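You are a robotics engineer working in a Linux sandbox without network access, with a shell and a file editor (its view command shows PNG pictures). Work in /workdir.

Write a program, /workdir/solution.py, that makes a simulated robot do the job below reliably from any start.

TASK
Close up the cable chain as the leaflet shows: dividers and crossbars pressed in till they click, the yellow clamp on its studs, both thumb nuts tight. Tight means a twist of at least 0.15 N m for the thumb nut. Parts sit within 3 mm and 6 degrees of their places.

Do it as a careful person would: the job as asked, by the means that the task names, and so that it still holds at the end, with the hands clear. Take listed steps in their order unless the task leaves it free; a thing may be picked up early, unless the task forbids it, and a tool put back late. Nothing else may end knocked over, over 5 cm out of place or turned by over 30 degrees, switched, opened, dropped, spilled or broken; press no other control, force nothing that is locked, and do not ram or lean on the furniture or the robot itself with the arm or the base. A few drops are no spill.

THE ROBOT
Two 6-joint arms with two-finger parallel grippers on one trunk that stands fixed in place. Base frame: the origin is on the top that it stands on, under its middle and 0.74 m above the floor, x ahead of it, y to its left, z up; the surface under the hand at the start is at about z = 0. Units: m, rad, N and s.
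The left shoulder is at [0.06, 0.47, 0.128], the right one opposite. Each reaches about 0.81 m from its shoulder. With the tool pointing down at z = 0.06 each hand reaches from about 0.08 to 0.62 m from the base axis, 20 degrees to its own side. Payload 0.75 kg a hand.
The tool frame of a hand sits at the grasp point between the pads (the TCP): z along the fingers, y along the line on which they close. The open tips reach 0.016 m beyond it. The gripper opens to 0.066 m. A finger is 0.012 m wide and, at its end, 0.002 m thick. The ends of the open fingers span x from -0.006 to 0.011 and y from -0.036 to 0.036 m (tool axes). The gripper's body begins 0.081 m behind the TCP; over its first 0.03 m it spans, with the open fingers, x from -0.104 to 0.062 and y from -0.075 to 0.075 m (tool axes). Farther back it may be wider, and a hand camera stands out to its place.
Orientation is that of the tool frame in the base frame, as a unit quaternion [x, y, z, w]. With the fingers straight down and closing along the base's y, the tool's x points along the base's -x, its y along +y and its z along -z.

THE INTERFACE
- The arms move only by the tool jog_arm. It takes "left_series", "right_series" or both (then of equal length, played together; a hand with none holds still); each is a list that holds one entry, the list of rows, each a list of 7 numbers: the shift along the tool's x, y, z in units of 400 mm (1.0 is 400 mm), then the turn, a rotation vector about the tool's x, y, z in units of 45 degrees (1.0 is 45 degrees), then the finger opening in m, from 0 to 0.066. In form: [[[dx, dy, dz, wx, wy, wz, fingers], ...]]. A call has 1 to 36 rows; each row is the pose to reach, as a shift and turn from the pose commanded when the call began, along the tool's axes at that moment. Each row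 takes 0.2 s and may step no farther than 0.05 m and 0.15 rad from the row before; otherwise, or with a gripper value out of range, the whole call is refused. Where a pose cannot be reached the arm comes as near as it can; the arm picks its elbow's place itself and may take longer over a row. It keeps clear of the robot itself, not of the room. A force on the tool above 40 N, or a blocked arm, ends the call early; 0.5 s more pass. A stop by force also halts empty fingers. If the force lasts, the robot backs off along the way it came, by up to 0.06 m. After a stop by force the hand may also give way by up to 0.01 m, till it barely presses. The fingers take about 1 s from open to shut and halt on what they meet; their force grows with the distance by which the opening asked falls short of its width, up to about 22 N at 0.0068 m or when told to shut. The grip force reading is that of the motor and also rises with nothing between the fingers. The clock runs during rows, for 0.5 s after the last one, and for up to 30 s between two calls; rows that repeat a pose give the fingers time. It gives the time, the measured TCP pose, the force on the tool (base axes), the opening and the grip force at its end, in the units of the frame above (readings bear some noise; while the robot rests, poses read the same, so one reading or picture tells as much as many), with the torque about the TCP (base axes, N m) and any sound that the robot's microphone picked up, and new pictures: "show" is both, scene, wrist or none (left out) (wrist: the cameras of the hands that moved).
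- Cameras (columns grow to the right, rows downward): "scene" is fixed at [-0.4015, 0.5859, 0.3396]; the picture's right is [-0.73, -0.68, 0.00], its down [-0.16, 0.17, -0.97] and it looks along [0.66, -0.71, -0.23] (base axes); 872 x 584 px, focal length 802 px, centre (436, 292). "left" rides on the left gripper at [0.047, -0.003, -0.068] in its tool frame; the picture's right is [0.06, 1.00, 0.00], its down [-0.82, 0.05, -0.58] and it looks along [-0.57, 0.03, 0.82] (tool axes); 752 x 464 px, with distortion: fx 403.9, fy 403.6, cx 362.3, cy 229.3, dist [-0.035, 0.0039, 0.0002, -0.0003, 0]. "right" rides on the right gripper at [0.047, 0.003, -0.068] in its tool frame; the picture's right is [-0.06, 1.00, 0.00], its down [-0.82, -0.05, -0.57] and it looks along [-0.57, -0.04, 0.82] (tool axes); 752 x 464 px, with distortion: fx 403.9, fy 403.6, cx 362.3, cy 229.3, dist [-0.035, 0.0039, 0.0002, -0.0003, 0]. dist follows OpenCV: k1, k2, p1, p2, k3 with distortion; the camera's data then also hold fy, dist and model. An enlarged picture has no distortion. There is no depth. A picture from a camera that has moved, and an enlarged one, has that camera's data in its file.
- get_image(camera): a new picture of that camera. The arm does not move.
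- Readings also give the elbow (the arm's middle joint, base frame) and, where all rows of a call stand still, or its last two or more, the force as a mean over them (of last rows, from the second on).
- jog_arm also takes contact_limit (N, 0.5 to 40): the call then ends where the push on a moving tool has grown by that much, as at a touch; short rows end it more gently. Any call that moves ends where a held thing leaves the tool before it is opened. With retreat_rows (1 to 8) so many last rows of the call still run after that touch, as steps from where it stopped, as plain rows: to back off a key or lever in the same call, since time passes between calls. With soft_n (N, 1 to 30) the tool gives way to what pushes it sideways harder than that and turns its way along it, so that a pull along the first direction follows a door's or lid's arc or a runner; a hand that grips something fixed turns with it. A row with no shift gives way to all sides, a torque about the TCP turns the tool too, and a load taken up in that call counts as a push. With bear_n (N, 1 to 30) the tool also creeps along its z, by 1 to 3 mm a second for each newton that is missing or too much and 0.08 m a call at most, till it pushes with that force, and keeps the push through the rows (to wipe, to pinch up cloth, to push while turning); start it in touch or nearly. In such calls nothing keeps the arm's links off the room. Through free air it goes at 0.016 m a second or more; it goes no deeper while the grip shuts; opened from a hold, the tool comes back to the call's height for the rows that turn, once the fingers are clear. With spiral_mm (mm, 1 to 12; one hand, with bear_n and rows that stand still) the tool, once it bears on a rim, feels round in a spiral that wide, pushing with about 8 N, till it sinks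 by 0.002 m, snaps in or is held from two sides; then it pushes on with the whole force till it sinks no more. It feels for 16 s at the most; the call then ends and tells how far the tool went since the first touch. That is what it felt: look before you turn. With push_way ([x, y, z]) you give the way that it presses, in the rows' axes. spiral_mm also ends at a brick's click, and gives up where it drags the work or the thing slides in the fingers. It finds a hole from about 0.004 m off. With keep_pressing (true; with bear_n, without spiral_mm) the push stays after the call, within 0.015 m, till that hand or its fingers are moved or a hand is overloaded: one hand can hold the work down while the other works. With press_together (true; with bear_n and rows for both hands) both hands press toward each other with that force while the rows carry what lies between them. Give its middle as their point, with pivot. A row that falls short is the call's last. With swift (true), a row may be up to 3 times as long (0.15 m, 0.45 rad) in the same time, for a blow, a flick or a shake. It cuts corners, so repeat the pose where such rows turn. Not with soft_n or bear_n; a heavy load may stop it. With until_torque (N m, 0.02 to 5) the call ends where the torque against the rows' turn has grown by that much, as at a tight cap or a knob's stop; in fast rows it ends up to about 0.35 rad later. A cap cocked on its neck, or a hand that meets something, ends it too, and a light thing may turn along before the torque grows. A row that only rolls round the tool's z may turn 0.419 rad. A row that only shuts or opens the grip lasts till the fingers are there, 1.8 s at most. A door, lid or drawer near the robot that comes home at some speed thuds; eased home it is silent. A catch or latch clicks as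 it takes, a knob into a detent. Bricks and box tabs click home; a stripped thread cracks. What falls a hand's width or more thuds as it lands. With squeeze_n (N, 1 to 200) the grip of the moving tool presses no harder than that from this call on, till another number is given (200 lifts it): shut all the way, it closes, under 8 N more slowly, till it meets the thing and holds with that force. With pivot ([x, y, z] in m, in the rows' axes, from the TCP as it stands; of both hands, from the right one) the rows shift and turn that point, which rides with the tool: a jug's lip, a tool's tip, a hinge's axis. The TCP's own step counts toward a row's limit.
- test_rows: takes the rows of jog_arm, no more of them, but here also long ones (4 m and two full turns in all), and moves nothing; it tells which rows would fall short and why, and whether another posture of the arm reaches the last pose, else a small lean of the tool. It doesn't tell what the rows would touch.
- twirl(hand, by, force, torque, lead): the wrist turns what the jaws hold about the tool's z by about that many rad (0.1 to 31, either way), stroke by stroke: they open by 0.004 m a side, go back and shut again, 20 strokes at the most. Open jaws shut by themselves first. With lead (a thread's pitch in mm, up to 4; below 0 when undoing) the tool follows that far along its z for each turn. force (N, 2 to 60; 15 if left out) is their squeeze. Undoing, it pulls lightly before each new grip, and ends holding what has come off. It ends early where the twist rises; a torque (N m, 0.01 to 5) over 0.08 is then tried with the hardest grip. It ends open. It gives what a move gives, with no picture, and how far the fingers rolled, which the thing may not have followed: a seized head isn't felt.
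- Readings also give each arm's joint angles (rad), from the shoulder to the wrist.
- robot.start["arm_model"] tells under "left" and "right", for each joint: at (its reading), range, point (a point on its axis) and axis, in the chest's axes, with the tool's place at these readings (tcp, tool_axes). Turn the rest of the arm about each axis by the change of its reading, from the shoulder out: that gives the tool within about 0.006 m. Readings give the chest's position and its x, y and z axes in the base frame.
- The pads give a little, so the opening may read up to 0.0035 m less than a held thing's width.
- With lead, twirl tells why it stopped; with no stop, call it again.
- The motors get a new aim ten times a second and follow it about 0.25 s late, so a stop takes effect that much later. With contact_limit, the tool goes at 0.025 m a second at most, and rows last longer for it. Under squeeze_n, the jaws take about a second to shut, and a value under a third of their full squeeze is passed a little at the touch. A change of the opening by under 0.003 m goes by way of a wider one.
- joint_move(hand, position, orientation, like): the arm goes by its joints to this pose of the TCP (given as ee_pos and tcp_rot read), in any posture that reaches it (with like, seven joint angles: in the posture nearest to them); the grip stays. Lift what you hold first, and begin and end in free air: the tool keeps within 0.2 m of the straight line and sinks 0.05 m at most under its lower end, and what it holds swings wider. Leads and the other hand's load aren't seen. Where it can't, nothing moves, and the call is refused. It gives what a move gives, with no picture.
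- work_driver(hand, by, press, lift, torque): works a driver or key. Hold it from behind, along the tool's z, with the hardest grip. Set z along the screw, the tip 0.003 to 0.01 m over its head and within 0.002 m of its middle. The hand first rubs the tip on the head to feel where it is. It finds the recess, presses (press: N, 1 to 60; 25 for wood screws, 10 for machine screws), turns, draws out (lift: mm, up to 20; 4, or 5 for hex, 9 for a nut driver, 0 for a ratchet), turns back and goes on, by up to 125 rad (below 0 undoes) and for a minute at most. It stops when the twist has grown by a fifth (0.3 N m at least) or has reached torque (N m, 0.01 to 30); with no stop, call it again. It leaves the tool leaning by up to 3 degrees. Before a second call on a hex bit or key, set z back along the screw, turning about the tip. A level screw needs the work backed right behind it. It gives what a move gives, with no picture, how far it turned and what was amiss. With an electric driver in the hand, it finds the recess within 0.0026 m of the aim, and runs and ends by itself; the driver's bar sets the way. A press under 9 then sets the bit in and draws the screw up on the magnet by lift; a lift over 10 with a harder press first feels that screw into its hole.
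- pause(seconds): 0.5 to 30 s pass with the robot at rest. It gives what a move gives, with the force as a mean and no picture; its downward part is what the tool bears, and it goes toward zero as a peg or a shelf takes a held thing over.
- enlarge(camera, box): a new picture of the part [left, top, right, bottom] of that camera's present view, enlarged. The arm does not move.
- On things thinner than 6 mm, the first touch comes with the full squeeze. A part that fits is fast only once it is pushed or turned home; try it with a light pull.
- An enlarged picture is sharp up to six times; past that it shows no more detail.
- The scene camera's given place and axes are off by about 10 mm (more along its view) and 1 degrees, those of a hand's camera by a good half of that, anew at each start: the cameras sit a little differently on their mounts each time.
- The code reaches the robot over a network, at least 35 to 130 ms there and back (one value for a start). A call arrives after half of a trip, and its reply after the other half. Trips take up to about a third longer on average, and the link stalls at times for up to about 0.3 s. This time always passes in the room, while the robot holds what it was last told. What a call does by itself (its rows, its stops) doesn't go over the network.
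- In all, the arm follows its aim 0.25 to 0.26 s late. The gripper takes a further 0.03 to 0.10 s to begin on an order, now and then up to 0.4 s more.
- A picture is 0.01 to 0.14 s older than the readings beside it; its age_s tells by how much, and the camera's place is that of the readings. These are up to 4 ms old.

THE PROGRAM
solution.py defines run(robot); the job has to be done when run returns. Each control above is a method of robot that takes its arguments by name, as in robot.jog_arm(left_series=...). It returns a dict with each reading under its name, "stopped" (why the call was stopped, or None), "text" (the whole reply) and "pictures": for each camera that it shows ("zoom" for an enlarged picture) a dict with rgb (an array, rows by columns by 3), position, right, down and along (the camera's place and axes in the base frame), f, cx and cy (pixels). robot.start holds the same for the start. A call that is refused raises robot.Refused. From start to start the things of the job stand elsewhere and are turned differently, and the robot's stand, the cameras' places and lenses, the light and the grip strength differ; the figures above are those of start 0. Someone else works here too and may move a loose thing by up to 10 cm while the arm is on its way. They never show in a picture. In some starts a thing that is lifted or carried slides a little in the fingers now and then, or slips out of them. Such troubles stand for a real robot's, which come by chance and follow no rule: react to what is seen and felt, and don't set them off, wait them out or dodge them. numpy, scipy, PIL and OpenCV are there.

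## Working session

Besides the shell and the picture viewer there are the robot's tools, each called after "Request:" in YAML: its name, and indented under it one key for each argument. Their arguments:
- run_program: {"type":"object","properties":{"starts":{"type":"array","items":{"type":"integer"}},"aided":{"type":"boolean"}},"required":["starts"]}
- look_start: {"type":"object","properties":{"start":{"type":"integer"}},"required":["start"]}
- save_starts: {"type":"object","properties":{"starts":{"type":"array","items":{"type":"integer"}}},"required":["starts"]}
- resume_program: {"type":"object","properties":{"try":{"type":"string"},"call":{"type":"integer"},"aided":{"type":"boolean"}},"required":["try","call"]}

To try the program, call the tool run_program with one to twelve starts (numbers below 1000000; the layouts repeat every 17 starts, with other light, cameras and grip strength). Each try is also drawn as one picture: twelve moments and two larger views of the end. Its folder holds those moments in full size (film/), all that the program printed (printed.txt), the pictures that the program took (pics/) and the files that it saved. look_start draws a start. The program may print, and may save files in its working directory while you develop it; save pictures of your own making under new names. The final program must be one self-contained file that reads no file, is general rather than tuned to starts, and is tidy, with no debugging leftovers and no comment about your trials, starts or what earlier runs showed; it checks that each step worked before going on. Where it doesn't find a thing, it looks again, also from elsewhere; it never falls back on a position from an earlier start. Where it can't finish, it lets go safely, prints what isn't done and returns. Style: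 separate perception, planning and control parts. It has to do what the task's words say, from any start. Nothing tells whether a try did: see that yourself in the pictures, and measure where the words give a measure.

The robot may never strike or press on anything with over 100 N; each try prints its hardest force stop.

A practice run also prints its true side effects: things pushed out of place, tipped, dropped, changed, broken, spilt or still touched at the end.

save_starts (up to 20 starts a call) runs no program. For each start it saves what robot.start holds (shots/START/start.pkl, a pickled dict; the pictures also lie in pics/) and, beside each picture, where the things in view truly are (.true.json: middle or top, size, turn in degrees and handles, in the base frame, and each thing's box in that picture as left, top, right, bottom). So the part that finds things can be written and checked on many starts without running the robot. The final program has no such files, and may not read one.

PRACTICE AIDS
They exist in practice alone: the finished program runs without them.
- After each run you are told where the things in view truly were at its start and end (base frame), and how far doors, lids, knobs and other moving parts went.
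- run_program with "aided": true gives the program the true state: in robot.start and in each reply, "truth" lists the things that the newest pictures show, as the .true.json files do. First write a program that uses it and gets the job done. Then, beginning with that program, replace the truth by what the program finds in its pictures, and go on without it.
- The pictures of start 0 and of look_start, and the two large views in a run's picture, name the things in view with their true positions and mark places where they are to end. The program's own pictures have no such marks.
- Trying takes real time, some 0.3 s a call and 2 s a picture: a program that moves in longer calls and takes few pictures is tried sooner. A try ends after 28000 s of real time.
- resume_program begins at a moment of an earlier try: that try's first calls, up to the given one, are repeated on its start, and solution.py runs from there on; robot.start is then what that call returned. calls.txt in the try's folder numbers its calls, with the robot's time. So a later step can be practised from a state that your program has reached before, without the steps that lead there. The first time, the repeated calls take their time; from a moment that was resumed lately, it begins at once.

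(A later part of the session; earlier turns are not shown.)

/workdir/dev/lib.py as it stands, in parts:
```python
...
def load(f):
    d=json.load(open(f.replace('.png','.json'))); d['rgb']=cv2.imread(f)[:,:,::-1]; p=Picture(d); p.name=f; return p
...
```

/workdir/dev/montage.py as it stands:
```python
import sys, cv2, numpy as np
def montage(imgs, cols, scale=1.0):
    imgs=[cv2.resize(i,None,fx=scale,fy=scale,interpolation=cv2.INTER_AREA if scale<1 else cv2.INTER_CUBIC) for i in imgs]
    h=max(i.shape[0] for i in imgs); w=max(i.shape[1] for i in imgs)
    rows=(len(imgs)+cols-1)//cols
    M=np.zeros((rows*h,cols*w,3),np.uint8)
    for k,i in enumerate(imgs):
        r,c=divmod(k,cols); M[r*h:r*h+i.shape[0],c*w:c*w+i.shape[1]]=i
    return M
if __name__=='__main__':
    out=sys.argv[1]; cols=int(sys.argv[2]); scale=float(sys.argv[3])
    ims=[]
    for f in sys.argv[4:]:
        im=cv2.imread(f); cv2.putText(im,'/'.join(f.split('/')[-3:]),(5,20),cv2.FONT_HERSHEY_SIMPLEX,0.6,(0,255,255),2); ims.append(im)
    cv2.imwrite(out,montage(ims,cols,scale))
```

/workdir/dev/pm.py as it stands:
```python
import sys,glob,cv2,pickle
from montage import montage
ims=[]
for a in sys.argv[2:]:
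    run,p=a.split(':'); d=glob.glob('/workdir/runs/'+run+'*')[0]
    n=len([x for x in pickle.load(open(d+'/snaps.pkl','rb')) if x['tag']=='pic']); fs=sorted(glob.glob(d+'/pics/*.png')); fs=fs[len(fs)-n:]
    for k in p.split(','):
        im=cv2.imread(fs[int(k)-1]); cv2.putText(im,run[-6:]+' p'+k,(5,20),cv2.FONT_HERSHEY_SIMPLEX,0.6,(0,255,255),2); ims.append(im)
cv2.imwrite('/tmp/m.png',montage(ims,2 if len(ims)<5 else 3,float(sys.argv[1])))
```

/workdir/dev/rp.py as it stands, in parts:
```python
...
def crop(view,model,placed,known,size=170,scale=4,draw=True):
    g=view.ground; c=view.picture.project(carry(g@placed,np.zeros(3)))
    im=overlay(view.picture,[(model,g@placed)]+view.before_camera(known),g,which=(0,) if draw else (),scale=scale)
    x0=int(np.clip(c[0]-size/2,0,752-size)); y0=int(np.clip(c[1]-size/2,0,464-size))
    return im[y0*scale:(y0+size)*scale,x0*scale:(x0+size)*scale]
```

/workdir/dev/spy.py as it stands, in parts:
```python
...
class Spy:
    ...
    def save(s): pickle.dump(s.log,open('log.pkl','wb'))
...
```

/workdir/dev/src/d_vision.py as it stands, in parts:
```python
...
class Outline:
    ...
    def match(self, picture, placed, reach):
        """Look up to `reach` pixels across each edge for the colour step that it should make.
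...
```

Request:
run_program:
  starts: [256,257,258,259,260,261,262,263,264,265,266,267]

```text
start 256: the program ran to its end; ended at 985 s after 647 calls; force stops 0; side effects: none; picture: runs/069_start256/film.png
truly, at the start (base frame, m): hose clamp middle [0.099, -0.282, 0.009], turned -81.0 degrees; hose divider middle [0.205, 0.135, 0.026], turned 0.0 degrees; hose divider middle [0.205, 0.091, 0.026], turned 0.0 degrees; hose divider middle [0.205, 0.047, 0.026], turned 0.0 degrees; hose divider middle [0.205, 0.003, 0.026], turned 0.0 degrees; hose divider middle [0.205, -0.041, 0.026], turned 0.0 degrees; hose divider middle [0.205, -0.085, 0.026], turned 0.0 degrees; crossbar middle [0.139, 0.337, 0.004], turned 14.0 degrees; crossbar middle [0.248, 0.358, 0.012], turned 0.0 degrees; crossbar middle [0.3, 0.352, 0.012], turned 1.0 degrees; crossbar middle [0.467, 0.308, 0.004], turned -27.0 degrees; crossbar middle [0.392, 0.355, 0.012], turned -2.0 degrees; thumb nut middle [0.382, -0.298, 0.008], turned 81.0 degrees; thumb nut middle [0.27, -0.269, 0.008], turned -156.0 degrees; cable chain leaflet middle [0.558, -0.044, 0.133], turned -90.0 degrees
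truly, at the end (base frame, m): hose clamp middle [0.354, -0.19, 0.025], turned -90.0 degrees; hose divider middle [0.372, 0.115, 0.023], turned -90.0 degrees; hose divider middle [0.338, 0.115, 0.023], turned 90.0 degrees; hose divider middle [0.338, -0.125, 0.023], turned -90.0 degrees; hose divider middle [0.372, -0.005, 0.023], turned 90.0 degrees; hose divider middle [0.338, -0.005, 0.023], turned 90.0 degrees; hose divider middle [0.372, -0.125, 0.023], turned 90.0 degrees; crossbar middle [0.355, 0.115, 0.05], turned 90.0 degrees; crossbar middle [0.355, 0.055, 0.05], turned -90.0 degrees; crossbar middle [0.355, -0.125, 0.05], turned 90.0 degrees; crossbar middle [0.355, -0.065, 0.05], turned 90.0 degrees; crossbar middle [0.355, -0.005, 0.05], turned 90.0 degrees; thumb nut middle [0.413, -0.19, 0.042], turned -9.0 degrees; thumb nut middle [0.297, -0.19, 0.042], turned 80.0 degrees
left arm stopped in row 7 (left hand): the held thing left the tool; the commanded pose is now the measured one
left arm stopped in row 10 (left hand): the held thing left the tool; the commanded pose is now the measured one
The cable chain is closed up.
calls 647 pics 95 cpu 109

start 257: the program ran to its end; ended at 836 s after 539 calls; force stops 0; side effects: none; picture: runs/069_start257/film.png
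truly, at the start (base frame, m): hose clamp middle [0.102, -0.281, 0.009], turned -128.0 degrees; hose divider middle [0.155, 0.085, 0.026], turned 0.0 degrees; hose divider middle [0.155, 0.041, 0.026], turned 0.0 degrees; hose divider middle [0.155, -0.003, 0.026], turned 0.0 degrees; hose divider middle [0.155, -0.047, 0.026], turned 0.0 degrees; hose divider middle [0.155, -0.091, 0.026], turned 0.0 degrees; hose divider middle [0.155, -0.135, 0.026], turned 0.0 degrees; crossbar middle [0.085, 0.262, 0.004], turned 25.0 degrees; crossbar middle [0.198, 0.308, 0.012], turned 0.0 degrees; crossbar middle [0.25, 0.302, 0.012], turned 1.0 degrees; crossbar middle [0.302, 0.308, 0.012], turned -1.0 degrees; crossbar middle [0.424, 0.336, 0.004], turned 1.0 degrees; thumb nut middle [0.308, -0.37, 0.008], turned -35.0 degrees; thumb nut middle [0.213, -0.124, 0.008], turned -129.0 degrees
truly, at the end (base frame, m): hose clamp middle [0.305, -0.24, 0.025], turned 90.0 degrees; hose divider middle [0.322, 0.065, 0.023], turned -90.0 degrees; hose divider middle [0.288, 0.065, 0.023], turned 90.0 degrees; hose divider middle [0.288, -0.175, 0.023], turned -90.0 degrees; hose divider middle [0.322, -0.055, 0.023], turned 91.0 degrees; hose divider middle [0.288, -0.055, 0.023], turned -90.0 degrees; hose divider middle [0.322, -0.175, 0.023], turned -90.0 degrees; crossbar middle [0.305, -0.115, 0.05], turned 90.0 degrees; crossbar middle [0.305, 0.065, 0.05], turned -90.0 degrees; crossbar middle [0.305, 0.005, 0.05], turned 90.0 degrees; crossbar middle [0.305, -0.055, 0.05], turned 90.0 degrees; crossbar middle [0.305, -0.175, 0.05], turned 90.0 degrees; thumb nut middle [0.363, -0.24, 0.042], turned -129.0 degrees; thumb nut middle [0.247, -0.24, 0.042], turned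 85.0 degrees
right arm stopped in row 8 (right hand): the held thing left the tool; the commanded pose is now the measured one
The cable chain is closed up.
calls 539 pics 87 cpu 105

start 258: the program ran to its end; ended at 882 s after 564 calls; force stops 0; side effects: none; picture: runs/069_start258/film.png
truly, at the start (base frame, m): hose clamp middle [0.388, -0.376, 0.009], turned -56.0 degrees; hose divider middle [0.255, 0.135, 0.026], turned 0.0 degrees; hose divider middle [0.255, 0.091, 0.026], turned 0.0 degrees; hose divider middle [0.255, 0.047, 0.026], turned 0.0 degrees; hose divider middle [0.255, 0.003, 0.026], turned 0.0 degrees; hose divider middle [0.255, -0.041, 0.026], turned 0.0 degrees; hose divider middle [0.255, -0.085, 0.026], turned 0.0 degrees; crossbar middle [0.175, 0.319, 0.004], turned -36.0 degrees; crossbar middle [0.298, 0.358, 0.012], turned 0.0 degrees; crossbar middle [0.34, 0.355, 0.012], turned 2.0 degrees; crossbar middle [0.402, 0.358, 0.012], turned -1.0 degrees; crossbar middle [0.541, 0.312, 0.004], turned 9.0 degrees; thumb nut middle [0.136, 0.046, 0.008], turned -122.0 degrees; thumb nut middle [0.162, -0.077, 0.008], turned 117.0 degrees; cable chain leaflet middle [0.607, -0.024, 0.133], turned -92.0 degrees
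truly, at the end (base frame, m): hose clamp middle [0.405, -0.191, 0.025], turned 90.0 degrees; hose divider middle [0.422, 0.115, 0.023], turned -90.0 degrees; hose divider middle [0.388, 0.115, 0.023], turned 90.0 degrees; hose divider middle [0.388, -0.125, 0.023], turned 89.0 degrees; hose divider middle [0.422, -0.005, 0.023], turned 90.0 degrees; hose divider middle [0.388, -0.005, 0.023], turned 90.0 degrees; hose divider middle [0.422, -0.125, 0.023], turned 90.0 degrees; crossbar middle [0.405, 0.115, 0.05], turned -90.0 degrees; crossbar middle [0.405, -0.125, 0.05], turned -90.0 degrees; crossbar middle [0.405, -0.065, 0.05], turned 90.0 degrees; crossbar middle [0.405, 0.055, 0.05], turned -90.0 degrees; crossbar middle [0.405, -0.005, 0.05], turned 90.0 degrees; thumb nut middle [0.463, -0.19, 0.042], turned 171.0 degrees; thumb nut middle [0.347, -0.19, 0.042], turned -8.0 degrees
the clamp slipped out
The cable chain is closed up.
calls 564 pics 88 cpu 99

start 259: the program ran to its end; ended at 879 s after 533 calls; force stops 0; side effects: none; picture: runs/069_start259/film.png
truly, at the start (base frame, m): hose clamp middle [0.427, -0.059, 0.009], turned 0.0 degrees; hose divider middle [0.205, 0.135, 0.026], turned 0.0 degrees; hose divider middle [0.205, 0.091, 0.026], turned 0.0 degrees; hose divider middle [0.205, 0.047, 0.026], turned 0.0 degrees; hose divider middle [0.205, 0.003, 0.026], turned 0.0 degrees; hose divider middle [0.205, -0.041, 0.026], turned 0.0 degrees; hose divider middle [0.205, -0.085, 0.026], turned 0.0 degrees; crossbar middle [0.126, 0.343, 0.004], turned 11.0 degrees; crossbar middle [0.259, 0.356, 0.012], turned 0.0 degrees; crossbar middle [0.306, 0.356, 0.012], turned -2.0 degrees; crossbar middle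 [0.352, 0.358, 0.012], turned -1.0 degrees; crossbar middle [0.476, 0.34, 0.004], turned -10.0 degrees; thumb nut middle [0.292, -0.293, 0.008], turned -153.0 degrees; thumb nut middle [0.118, -0.039, 0.008], turned -16.0 degrees; cable chain leaflet middle [0.591, -0.024, 0.133], turned -90.0 degrees
truly, at the end (base frame, m): hose clamp middle [0.355, -0.19, 0.025], turned 90.0 degrees; hose divider middle [0.372, 0.115, 0.023], turned -90.0 degrees; hose divider middle [0.338, 0.115, 0.023], turned 89.0 degrees; hose divider middle [0.338, -0.125, 0.023], turned -90.0 degrees; hose divider middle [0.372, -0.005, 0.023], turned 90.0 degrees; hose divider middle [0.338, -0.005, 0.023], turned 90.0 degrees; hose divider middle [0.372, -0.125, 0.023], turned 90.0 degrees; crossbar middle [0.355, 0.115, 0.05], turned 90.0 degrees; crossbar middle [0.355, 0.055, 0.05], turned -90.0 degrees; crossbar middle [0.355, -0.125, 0.05], turned 90.0 degrees; crossbar middle [0.355, -0.065, 0.05], turned 90.0 degrees; crossbar middle [0.355, -0.005, 0.05], turned -90.0 degrees; thumb nut middle [0.297, -0.19, 0.042], turned 83.0 degrees; thumb nut middle [0.413, -0.19, 0.042], turned -158.0 degrees
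a clamp is not where it was
The cable chain is closed up.
calls 533 pics 86 cpu 150

start 260: the program ran to its end; ended at 898 s after 598 calls; force stops 0; side effects: none; picture: runs/069_start260/film.png
truly, at the start (base frame, m): hose clamp middle [0.232, -0.249, 0.009], turned 117.0 degrees; hose divider middle [0.255, 0.085, 0.026], turned 0.0 degrees; hose divider middle [0.255, 0.041, 0.026], turned 0.0 degrees; hose divider middle [0.255, -0.003, 0.026], turned 0.0 degrees; hose divider middle [0.255, -0.047, 0.026], turned 0.0 degrees; hose divider middle [0.255, -0.091, 0.026], turned 0.0 degrees; hose divider middle [0.255, -0.135, 0.026], turned 0.0 degrees; crossbar middle [0.217, 0.213, 0.004], turned 27.0 degrees; crossbar middle [0.303, 0.302, 0.012], turned 0.0 degrees; crossbar middle [0.35, 0.302, 0.012], turned 1.0 degrees; crossbar middle [0.404, 0.306, 0.012], turned 3.0 degrees; crossbar middle [0.484, 0.241, 0.009], turned 1.0 degrees; thumb nut middle [0.116, 0.025, 0.008], turned 146.0 degrees; thumb nut middle [0.097, -0.238, 0.008], turned -167.0 degrees; cable chain leaflet middle [0.614, -0.098, 0.133], turned -96.0 degrees
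truly, at the end (base frame, m): hose clamp middle [0.405, -0.239, 0.025], turned -90.0 degrees; hose divider middle [0.422, 0.065, 0.023], turned -90.0 degrees; hose divider middle [0.388, 0.065, 0.023], turned -90.0 degrees; hose divider middle [0.388, -0.175, 0.023], turned -90.0 degrees; hose divider middle [0.422, -0.055, 0.023], turned 90.0 degrees; hose divider middle [0.388, -0.055, 0.023], turned -90.0 degrees; hose divider middle [0.422, -0.175, 0.023], turned -90.0 degrees; crossbar middle [0.405, -0.175, 0.05], turned 90.0 degrees; crossbar middle [0.405, 0.065, 0.05], turned 90.0 degrees; crossbar middle [0.405, -0.115, 0.05], turned -90.0 degrees; crossbar middle [0.405, -0.055, 0.05], turned 90.0 degrees; crossbar middle [0.405, 0.005, 0.05], turned -90.0 degrees; thumb nut middle [0.463, -0.24, 0.042], turned 141.0 degrees; thumb nut middle [0.347, -0.24, 0.042], turned 55.0 degrees
The cable chain is closed up.
calls 598 pics 90 cpu 103

start 261: the program ran to its end; ended at 856 s after 568 calls; force stops 0; side effects: none; picture: runs/069_start261/film.png
truly, at the start (base frame, m): hose clamp middle [0.238, -0.248, 0.009], turned 5.0 degrees; hose divider middle [0.255, 0.135, 0.026], turned 0.0 degrees; hose divider middle [0.255, 0.091, 0.026], turned 0.0 degrees; hose divider middle [0.255, 0.047, 0.026], turned 0.0 degrees; hose divider middle [0.255, 0.003, 0.026], turned 0.0 degrees; hose divider middle [0.255, -0.041, 0.026], turned 0.0 degrees; hose divider middle [0.255, -0.085, 0.026], turned 0.0 degrees; crossbar middle [0.166, 0.341, 0.004], turned 33.0 degrees; crossbar middle [0.289, 0.357, 0.012], turned 3.0 degrees; crossbar middle [0.35, 0.352, 0.012], turned 1.0 degrees; crossbar middle [0.402, 0.354, 0.012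], turned -2.0 degrees; crossbar middle [0.53, 0.323, 0.004], turned -17.0 degrees; thumb nut middle [0.296, 0.063, 0.008], turned -90.0 degrees; thumb nut middle [0.314, -0.127, 0.008], turned 20.0 degrees; cable chain leaflet middle [0.598, 0.024, 0.133], turned -84.0 degrees
truly, at the end (base frame, m): hose clamp middle [0.405, -0.19, 0.025], turned 90.0 degrees; hose divider middle [0.422, 0.115, 0.023], turned -89.0 degrees; hose divider middle [0.388, 0.115, 0.023], turned -90.0 degrees; hose divider middle [0.388, -0.125, 0.023], turned -90.0 degrees; hose divider middle [0.422, -0.005, 0.023], turned 90.0 degrees; hose divider middle [0.388, -0.005, 0.023], turned 91.0 degrees; hose divider middle [0.422, -0.125, 0.023], turned 90.0 degrees; crossbar middle [0.405, 0.115, 0.05], turned 90.0 degrees; crossbar middle [0.405, -0.125, 0.05], turned 90.0 degrees; crossbar middle [0.405, -0.065, 0.05], turned -90.0 degrees; crossbar middle [0.405, -0.005, 0.05], turned 90.0 degrees; crossbar middle [0.405, 0.055, 0.05], turned 90.0 degrees; thumb nut middle [0.463, -0.19, 0.042], turned 170.0 degrees; thumb nut middle [0.347, -0.19, 0.042], turned -100.0 degrees
The cable chain is closed up.
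calls 568 pics 87 cpu 102

start 262: the program ran to its end; ended at 828 s after 523 calls; force stops 0; side effects: none; picture: runs/069_start262/film.png
truly, at the start (base frame, m): hose clamp middle [0.17, -0.343, 0.009], turned 172.0 degrees; hose divider middle [0.205, 0.085, 0.026], turned 0.0 degrees; hose divider middle [0.205, 0.041, 0.026], turned 0.0 degrees; hose divider middle [0.205, -0.003, 0.026], turned 0.0 degrees; hose divider middle [0.205, -0.047, 0.026], turned 0.0 degrees; hose divider middle [0.205, -0.091, 0.026], turned 0.0 degrees; hose divider middle [0.205, -0.135, 0.026], turned 0.0 degrees; crossbar middle [0.085, 0.288, 0.004], turned 6.0 degrees; crossbar middle [0.166, 0.252, 0.01], turned -22.0 degrees; crossbar middle [0.3, 0.302, 0.012], turned 1.0 degrees; crossbar middle [0.349, 0.302, 0.012], turned -2.0 degrees; crossbar middle [0.505, 0.307, 0.004], turned -8.0 degrees; thumb nut middle [0.409, -0.367, 0.008], turned -16.0 degrees; thumb nut middle [0.205, -0.22, 0.008], turned 9.0 degrees; cable chain leaflet middle [0.596, -0.077, 0.133], turned -88.0 degrees
truly, at the end (base frame, m): hose clamp middle [0.355, -0.24, 0.025], turned 90.0 degrees; hose divider middle [0.372, 0.065, 0.023], turned -90.0 degrees; hose divider middle [0.338, 0.065, 0.023], turned 90.0 degrees; hose divider middle [0.338, -0.175, 0.023], turned -90.0 degrees; hose divider middle [0.372, -0.055, 0.023], turned 91.0 degrees; hose divider middle [0.338, -0.055, 0.023], turned -90.0 degrees; hose divider middle [0.372, -0.175, 0.023], turned -90.0 degrees; crossbar middle [0.355, 0.065, 0.05], turned 90.0 degrees; crossbar middle [0.355, -0.175, 0.05], turned 90.0 degrees; crossbar middle [0.355, 0.005, 0.05], turned 90.0 degrees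; crossbar middle [0.355, -0.115, 0.05], turned -90.0 degrees; crossbar middle [0.355, -0.055, 0.05], turned -90.0 degrees; thumb nut middle [0.413, -0.24, 0.042], turned -98.0 degrees; thumb nut middle [0.297, -0.24, 0.042], turned -127.0 degrees
the crossbar slipped out
The cable chain is closed up.
calls 523 pics 87 cpu 97

start 263: the program ran to its end; ended at 822 s after 513 calls; force stops 0; side effects: none; picture: runs/069_start263/film.png
truly, at the start (base frame, m): hose clamp middle [0.12, -0.181, 0.009], turned 62.0 degrees; hose divider middle [0.255, 0.235, 0.026], turned 0.0 degrees; hose divider middle [0.255, 0.191, 0.026], turned 0.0 degrees; hose divider middle [0.255, 0.147, 0.026], turned 0.0 degrees; hose divider middle [0.255, 0.103, 0.026], turned 0.0 degrees; hose divider middle [0.255, 0.059, 0.026], turned 0.0 degrees; hose divider middle [0.255, 0.015, 0.026], turned 0.0 degrees; crossbar middle [0.152, 0.319, 0.004], turned 23.0 degrees; crossbar middle [0.229, 0.392, 0.009], turned -10.0 degrees; crossbar middle [0.349, 0.454, 0.012], turned 2.0 degrees; crossbar middle [0.518, 0.357, 0.004], turned 0.0 degrees; crossbar middle [0.498, 0.493, 0.004], turned 22.0 degrees; thumb nut middle [0.487, 0.09, 0.008], turned -88.0 degrees; thumb nut middle [0.419, -0.237, 0.008], turned -150.0 degrees; cable chain leaflet middle [0.644, 0.1, 0.133], turned -90.0 degrees
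truly, at the end (base frame, m): hose clamp middle [0.405, -0.09, 0.025], turned -90.0 degrees; hose divider middle [0.422, 0.215, 0.023], turned -90.0 degrees; hose divider middle [0.388, 0.215, 0.023], turned 91.0 degrees; hose divider middle [0.388, -0.025, 0.023], turned 90.0 degrees; hose divider middle [0.422, 0.095, 0.023], turned 90.0 degrees; hose divider middle [0.388, 0.095, 0.023], turned -90.0 degrees; hose divider middle [0.422, -0.025, 0.023], turned 90.0 degrees; crossbar middle [0.405, 0.215, 0.05], turned 90.0 degrees; crossbar middle [0.405, 0.095, 0.05], turned -90.0 degrees; crossbar middle [0.405, 0.155, 0.05], turned 90.0 degrees; crossbar middle [0.405, -0.025, 0.05], turned 90.0 degrees; crossbar middle [0.405, 0.035, 0.05], turned -90.0 degrees; thumb nut middle [0.463, -0.09, 0.042], turned 140.0 degrees; thumb nut middle [0.347, -0.09, 0.042], turned 81.0 degrees
The cable chain is closed up.
calls 513 pics 83 cpu 106

start 264: the program ran to its end; ended at 888 s after 619 calls; force stops 0; side effects: none; picture: runs/069_start264/film.png
truly, at the start (base frame, m): hose clamp middle [0.23, -0.188, 0.009], turned -16.0 degrees; hose divider middle [0.255, 0.185, 0.026], turned 0.0 degrees; hose divider middle [0.255, 0.141, 0.026], turned 0.0 degrees; hose divider middle [0.255, 0.097, 0.026], turned 0.0 degrees; hose divider middle [0.255, 0.053, 0.026], turned 0.0 degrees; hose divider middle [0.255, 0.009, 0.026], turned 0.0 degrees; hose divider middle [0.255, -0.035, 0.026], turned 0.0 degrees; crossbar middle [0.15, 0.305, 0.004], turned 15.0 degrees; crossbar middle [0.237, 0.343, 0.01], turned -4.0 degrees; crossbar middle [0.35, 0.402, 0.012], turned 1.0 degrees; crossbar middle [0.39, 0.402, 0.012], turned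 1.0 degrees; crossbar middle [0.513, 0.359, 0.004], turned -13.0 degrees; thumb nut middle [0.397, -0.23, 0.008], turned -55.0 degrees; thumb nut middle [0.403, -0.348, 0.008], turned 15.0 degrees; cable chain leaflet middle [0.605, -0.028, 0.133], turned -84.0 degrees
truly, at the end (base frame, m): hose clamp middle [0.405, -0.14, 0.025], turned 90.0 degrees; hose divider middle [0.422, 0.165, 0.023], turned -90.0 degrees; hose divider middle [0.388, 0.165, 0.023], turned -90.0 degrees; hose divider middle [0.388, -0.075, 0.023], turned 90.0 degrees; hose divider middle [0.388, 0.045, 0.023], turned 90.0 degrees; hose divider middle [0.422, -0.075, 0.023], turned 90.0 degrees; crossbar middle [0.405, 0.165, 0.05], turned -90.0 degrees; crossbar middle [0.405, 0.045, 0.05], turned -90.0 degrees; crossbar middle [0.405, -0.075, 0.05], turned -90.0 degrees; crossbar middle [0.405, 0.105, 0.05], turned -90.0 degrees; crossbar middle [0.405, -0.015, 0.05], turned 90.0 degrees; thumb nut middle [0.347, -0.14, 0.042], turned -127.0 degrees; thumb nut middle [0.463, -0.14, 0.042], turned -42.0 degrees
the crossbar slipped out
The cable chain is closed up.
calls 619 pics 87 cpu 90

start 265: the program ran to its end; ended at 840 s after 508 calls; force stops 0; side effects: none; picture: runs/069_start265/film.png
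truly, at the start (base frame, m): hose clamp middle [0.215, -0.337, 0.009], turned -164.0 degrees; hose divider middle [0.155, 0.035, 0.026], turned 0.0 degrees; hose divider middle [0.155, -0.009, 0.026], turned 0.0 degrees; hose divider middle [0.155, -0.053, 0.026], turned 0.0 degrees; hose divider middle [0.155, -0.097, 0.026], turned 0.0 degrees; hose divider middle [0.155, -0.141, 0.026], turned 0.0 degrees; hose divider middle [0.155, -0.185, 0.026], turned 0.0 degrees; crossbar middle [0.061, 0.249, 0.004], turned -12.0 degrees; crossbar middle [0.198, 0.258, 0.012], turned 0.0 degrees; crossbar middle [0.257, 0.254, 0.012], turned 2.0 degrees; crossbar middle [0.301, 0.256, 0.012], turned -4.0 degrees; crossbar middle [0.48, 0.222, 0.004], turned -4.0 degrees; thumb nut middle [0.38, -0.091, 0.008], turned -8.0 degrees; thumb nut middle [0.335, -0.385, 0.008], turned -176.0 degrees; cable chain leaflet middle [0.541, -0.068, 0.133], turned -91.0 degrees
truly, at the end (base frame, m): hose clamp middle [0.305, -0.29, 0.025], turned -90.0 degrees; hose divider middle [0.322, 0.015, 0.023], turned -91.0 degrees; hose divider middle [0.288, 0.015, 0.023], turned 90.0 degrees; hose divider middle [0.322, -0.105, 0.023], turned 90.0 degrees; hose divider middle [0.288, -0.105, 0.023], turned -90.0 degrees; crossbar middle [0.305, -0.045, 0.05], turned 90.0 degrees; crossbar middle [0.305, -0.225, 0.05], turned 90.0 degrees; crossbar middle [0.305, -0.165, 0.05], turned -90.0 degrees; crossbar middle [0.305, -0.105, 0.05], turned -90.0 degrees; crossbar middle [0.305, 0.015, 0.05], turned 90.0 degrees; thumb nut middle [0.363, -0.29, 0.042], turned -97.0 degrees; thumb nut middle [0.247, -0.29, 0.042], turned 85.0 degrees; cable chain leaflet middle [0.541, -0.068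, 0.133], turned -91.0 degrees
The cable chain is closed up.
calls 508 pics 87 cpu 111

start 266: the program ran to its end; ended at 890 s after 534 calls; force stops 0; side effects: none; picture: runs/069_start266/film.png
truly, at the start (base frame, m): hose clamp middle [0.483, -0.406, 0.009], turned 159.0 degrees; hose divider middle [0.255, 0.085, 0.026], turned 0.0 degrees; hose divider middle [0.255, 0.041, 0.026], turned 0.0 degrees; hose divider middle [0.255, -0.003, 0.026], turned 0.0 degrees; hose divider middle [0.255, -0.047, 0.026], turned 0.0 degrees; hose divider middle [0.255, -0.091, 0.026], turned 0.0 degrees; hose divider middle [0.255, -0.135, 0.026], turned 0.0 degrees; crossbar middle [0.152, 0.291, 0.004], turned -37.0 degrees; crossbar middle [0.298, 0.308, 0.012], turned 0.0 degrees; crossbar middle [0.36, 0.308, 0.012], turned 1.0 degrees; crossbar middle [0.402, 0.308, 0.012], turned -1.0 degrees; crossbar middle [0.55, 0.314, 0.004], turned 7.0 degrees; thumb nut middle [0.331, -0.325, 0.008], turned -158.0 degrees; thumb nut middle [0.33, -0.406, 0.008], turned 131.0 degrees; cable chain leaflet middle [0.635, -0.051, 0.133], turned -88.0 degrees
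truly, at the end (base frame, m): hose clamp middle [0.405, -0.24, 0.025], turned 90.0 degrees; hose divider middle [0.422, 0.065, 0.023], turned -90.0 degrees; hose divider middle [0.388, 0.065, 0.023], turned -90.0 degrees; hose divider middle [0.388, -0.175, 0.023], turned 90.0 degrees; hose divider middle [0.422, -0.055, 0.023], turned 90.0 degrees; hose divider middle [0.388, -0.055, 0.023], turned -90.0 degrees; hose divider middle [0.422, -0.175, 0.023], turned -90.0 degrees; crossbar middle [0.405, 0.065, 0.05], turned -90.0 degrees; crossbar middle [0.405, -0.175, 0.05], turned -90.0 degrees; crossbar middle [0.405, -0.115, 0.05], turned -90.0 degrees; crossbar middle [0.405, -0.055, 0.05], turned 90.0 degrees; crossbar middle [0.405, 0.005, 0.05], turned 90.0 degrees; thumb nut middle [0.347, -0.24, 0.042], turned -100.0 degrees; thumb nut middle [0.463, -0.24, 0.042], turned 56.0 degrees
The cable chain is closed up.
calls 534 pics 95 cpu 120

start 267: the program ran to its end; ended at 834 s after 549 calls; force stops 0; side effects: none; picture: runs/069_start267/film.png
truly, at the start (base frame, m): hose clamp middle [0.219, -0.393, 0.009], turned 39.0 degrees; hose divider middle [0.155, 0.135, 0.026], turned 0.0 degrees; hose divider middle [0.155, 0.091, 0.026], turned 0.0 degrees; hose divider middle [0.155, 0.047, 0.026], turned 0.0 degrees; hose divider middle [0.155, 0.003, 0.026], turned 0.0 degrees; hose divider middle [0.155, -0.041, 0.026], turned 0.0 degrees; hose divider middle [0.155, -0.085, 0.026], turned 0.0 degrees; crossbar middle [0.042, 0.255, 0.004], turned 2.0 degrees; crossbar middle [0.183, 0.353, 0.012], turned -2.0 degrees; crossbar middle [0.25, 0.355, 0.012], turned 0.0 degrees; crossbar middle [0.302, 0.358, 0.012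], turned -1.0 degrees; crossbar middle [0.474, 0.324, 0.004], turned -11.0 degrees; thumb nut middle [0.44, -0.408, 0.008], turned -75.0 degrees; thumb nut middle [0.071, -0.046, 0.008], turned 128.0 degrees; cable chain leaflet middle [0.507, -0.11, 0.133], turned -95.0 degrees
truly, at the end (base frame, m): hose clamp middle [0.305, -0.19, 0.025], turned 90.0 degrees; hose divider middle [0.322, 0.115, 0.023], turned -90.0 degrees; hose divider middle [0.288, 0.115, 0.023], turned 90.0 degrees; hose divider middle [0.288, -0.125, 0.023], turned -90.0 degrees; hose divider middle [0.322, -0.005, 0.023], turned 90.0 degrees; hose divider middle [0.288, -0.005, 0.023], turned -90.0 degrees; hose divider middle [0.322, -0.125, 0.023], turned -90.0 degrees; crossbar middle [0.305, 0.055, 0.05], turned 90.0 degrees; crossbar middle [0.305, 0.115, 0.05], turned 90.0 degrees; crossbar middle [0.305, -0.005, 0.05], turned -90.0 degrees; crossbar middle [0.305, -0.125, 0.05], turned 90.0 degrees; crossbar middle [0.305, -0.065, 0.05], turned 90.0 degrees; thumb nut middle [0.247, -0.19, 0.042], turned 109.0 degrees; cable chain leaflet middle [0.507, -0.11, 0.133], turned -95.0 degrees
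the crossbar slipped out
The cable chain is closed up.
calls 549 pics 86 cpu 107
```

```bash
cd /workdir/dev; grep -h "tighten" /workdir/runs/069_*/trace.txt /workdir/runs/065_*/trace.txt | awk '{print $5,$7}' | sort | uniq -c | tr '\n' ';'; echo; for r in 069_start258 069_start262 069_start264 069_start267 065_start250 065_start252; do echo $r; grep -B9 -A0 "slipped out" /workdir/runs/$r/trace.txt | grep -v "sight\|aim" | tr -s ' ' | cut -c1-125 | tail -6; done; python3 - <<'E'
from PIL import Image
im=Image.open('/workdir/runs/069_start267/film.png'); im.crop((0,600,1280,1000)).save('/tmp/m.png')
E
```

```text
      2 True 0.14;      2 True 0.17;      1 True 0.19;      2 True 0.21;      1 True 0.27;      1 True 0.30;      8 True 0.31;      8 True 0.32;      4 True 0.33;      3 True 0.34;      5 True 0.35;      3 True 0.36;      2 True 0.37;      1 True 0.40;      3 True 0.41;
069_start258
[339 524s p69] fit clamp 1.00 359 at [ -15.4 -401.8 10.5] change [ 1.9 1.1 1.2 -0.2 0.2 -0.1]
[340 525s p69] move r off [-0.2 0.2 -0.4] bias [ 1. 0. 1. 0. -1. -4.]
[341 525s p70] fit clamp 1.00 399 at [ -15.8 -401.3 10. ] change [-0.7 -0.1 -0.4 -0.1 -0.1 0. ]
[342 527s p70] move r off [-0.4 -0.4 -1.2] bias [ 1. -1. 0. 0. 1. -4.]
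[345 530s p70] move r off [0.6 0.1 0.3] bias [ 1. -1. 2. 0. 0. -4.]
[345 530s p70] MISHAP the clamp slipped out
069_start262
[247 408s p54] move l off [0.5 0.7 0. ] bias [ 0. -1. -1. -1. 0. 3.]
[248 408s p55] fit crossbar 0.96 290 at [150.1 331.7 2.1] change [ 0.2 0.4 -0.4 -0.4 -0.2 -0.2]
[249 409s p55] move l off [0.5 0.5 2.7] bias [ 0. -0. 2. 0. -4. 1.]
[250 410s p55] sink 3.7 0N tips [154. 355.9 0.3] F [-4.8 1.5 9.3]
[253 413s p55] move l off [ 0.8 -0.1 -1.8] bias [ 0. -2. 4. 0. -5. 2.]
[253 413s p55] MISHAP the crossbar slipped out
069_start264
[346 494s p63] fit crossbar 1.00 233 at [-254.8 229.7 2.9] change [ 0.8 -2.6 1.3 -2. 0.6 0.1]
[347 496s p63] move l off [-0.2 -0.6 0.6] bias [-3. 3. 3. -1. -1. -1.]
[348 496s p64] fit crossbar 0.95 323 at [-254.8 230. 4. ] change [0.1 0.2 1.1 0.9 0.8 0.1]
[349 498s p64] move l off [1.1 0.3 1.2] bias [-2. 3. 4. -1. -4. 1.]
[352 501s p64] move l off [-0.5 0.5 -1.1] bias [-2. 1. 4. -1. -4. 1.]
[352 501s p64] MISHAP the crossbar slipped out
069_start267
[158 262s p37] fit crossbar 0.78 236 at [ -3.2 333.1 12. ] change [ 0.2 0.5 0.5 -1.1 2.2 0. ]
[159 264s p37] move l off [-1.6 0.8 -0.5] bias [-2. 1. -0. 1. -2. -2.]
[160 264s p38] fit crossbar 0.86 304 at [ -3.2 333. 11.8] change [ 0.1 -0. -0.2 -0.1 -0.5 -0. ]
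[161 265s p38] move l off [0.1 0.3 0.6] bias [-2. 2. -0. 1. -2. -2.]
[164 268s p38] move l off [ 0.8 -0.4 -1. ] bias [-2. 1. -0. 1. 0. -2.]
[164 268s p38] MISHAP the crossbar slipped out
065_start250
[262 406s p53] move l off [ 0.4 -0.2 2.8] bias [ 1. -0. -0. -0. -2. 0.]
[263 406s p54] fit crossbar 0.96 280 at [168.9 299.3 3.9] change [-0.2 0.6 1. 0.2 0.1 0. ]
[264 408s p54] move l off [ 0.9 -0.5 1.3] bias [ 1. -0. 1. -0. -3. 1.]
[265 409s p54] sink 2.3 0N tips [174.5 322.4 1. ] F [-7.5 1.6 7. ]
[268 412s p54] move l off [-0.1 0.6 -1.8] bias [ 1. 0. -1. -0. 0. 1.]
[268 412s p54] MISHAP the crossbar slipped out
065_start252
[154 246s p37] move r off [ 1. -0.2 1.8] bias [ 2. -4. 9. 3. -6. -1.]
[155 246s p38] fit crossbar 0.94 247 at [-188. 248.9 3.8] change [-0.1 -0.7 0.8 -0. 1.4 0. ]
[156 247s p38] move r off [0.2 1. 3. ] bias [ 2. -4. 12. 2. -7. -1.]
[157 248s p38] sink 4.0 0N tips [-177. 228.6 2.6] F [ 5.6 12.7 11.7]
[160 251s p38] move r off [-0.6 -0.9 -1.4] bias [ 2. -4. 8. 2. -6. -1.]
[160 251s p38] MISHAP the crossbar slipped out
```

View /tmp/m.png

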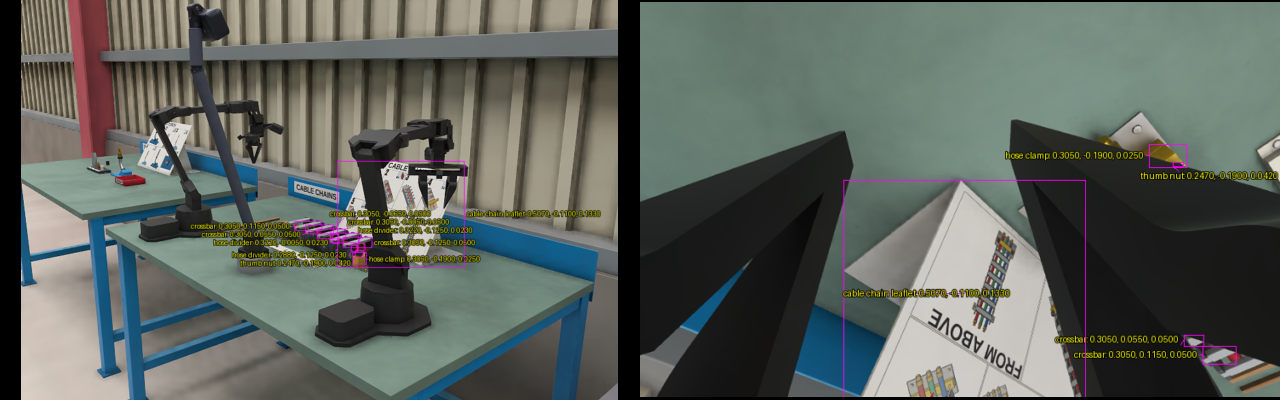

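```bash
cd /workdir/dev; python3 pm.py 0.6 069_start267:85,86; cat > t67.py <<'E'
import pickle,glob,re,sys,numpy as np
from scipy.spatial.transform import Rotation
for d in sorted(sum((glob.glob('/workdir/runs/%s*'%r) for r in sys.argv[1:]),[])):
    L=None
    for l in open(d+'/trace.txt'):
        m=re.match(r'\[(\d+) .*tighten (\w+) twist (\S+)',l)
        if m and float(m[3])<0.30:
            L=L or pickle.load(open(d+'/log.pkl','rb')); k=int(m[1]); out=[]
            while True:
                n,kw,r=L[k-1]; h='left' if 'left_series' in kw else 'right'
                tw=-np.dot(r[h+'_moment'],Rotation.from_quat(r[h+'_tcp_rot']).as_matrix()[:,2])
                out.append('%.2f/%.2f'%(tw,r[h+'_joint angles'][6]))
                if len(kw[h+'_series'][0])!=4: break
                k-=1
            print(d[-12:],m[2],'F%.0f'%r[h+'_finger_force'],' '.join(out[::-1]))
E
python3 t67.py 065 069
```

```text
065_start245 True F33 0.02/-2.41 0.25/-2.35 0.23/-2.27 0.08/-2.18 0.21/-2.11
065_start247 True F33 0.01/-2.14 0.25/-2.09 0.19/-2.00 0.14/-1.92 0.27/-1.85
065_start248 True F33 0.02/-2.29 0.24/-2.23 0.22/-2.14 0.11/-2.05 0.17/-1.98
065_start250 True F24 0.05/-2.42 0.27/-2.36 0.29/-2.28 0.27/-2.20 0.21/-2.11
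065_start250 True F24 0.02/-2.75 0.29/-2.69 0.24/-2.60 0.21/-2.52 0.14/-2.44
069_start259 True F26 0.03/-2.42 0.27/-2.37 0.24/-2.28 0.23/-2.20 0.14/-2.11
069_start265 True F20 0.03/-2.29 0.09/-2.21 0.12/-2.14 0.26/-2.07 0.27/-1.98 0.28/-1.90 0.19/-1.82
069_start265 True F20 -0.00/-2.22 0.27/-2.16 0.22/-2.08 0.20/-2.00 0.17/-1.92
```

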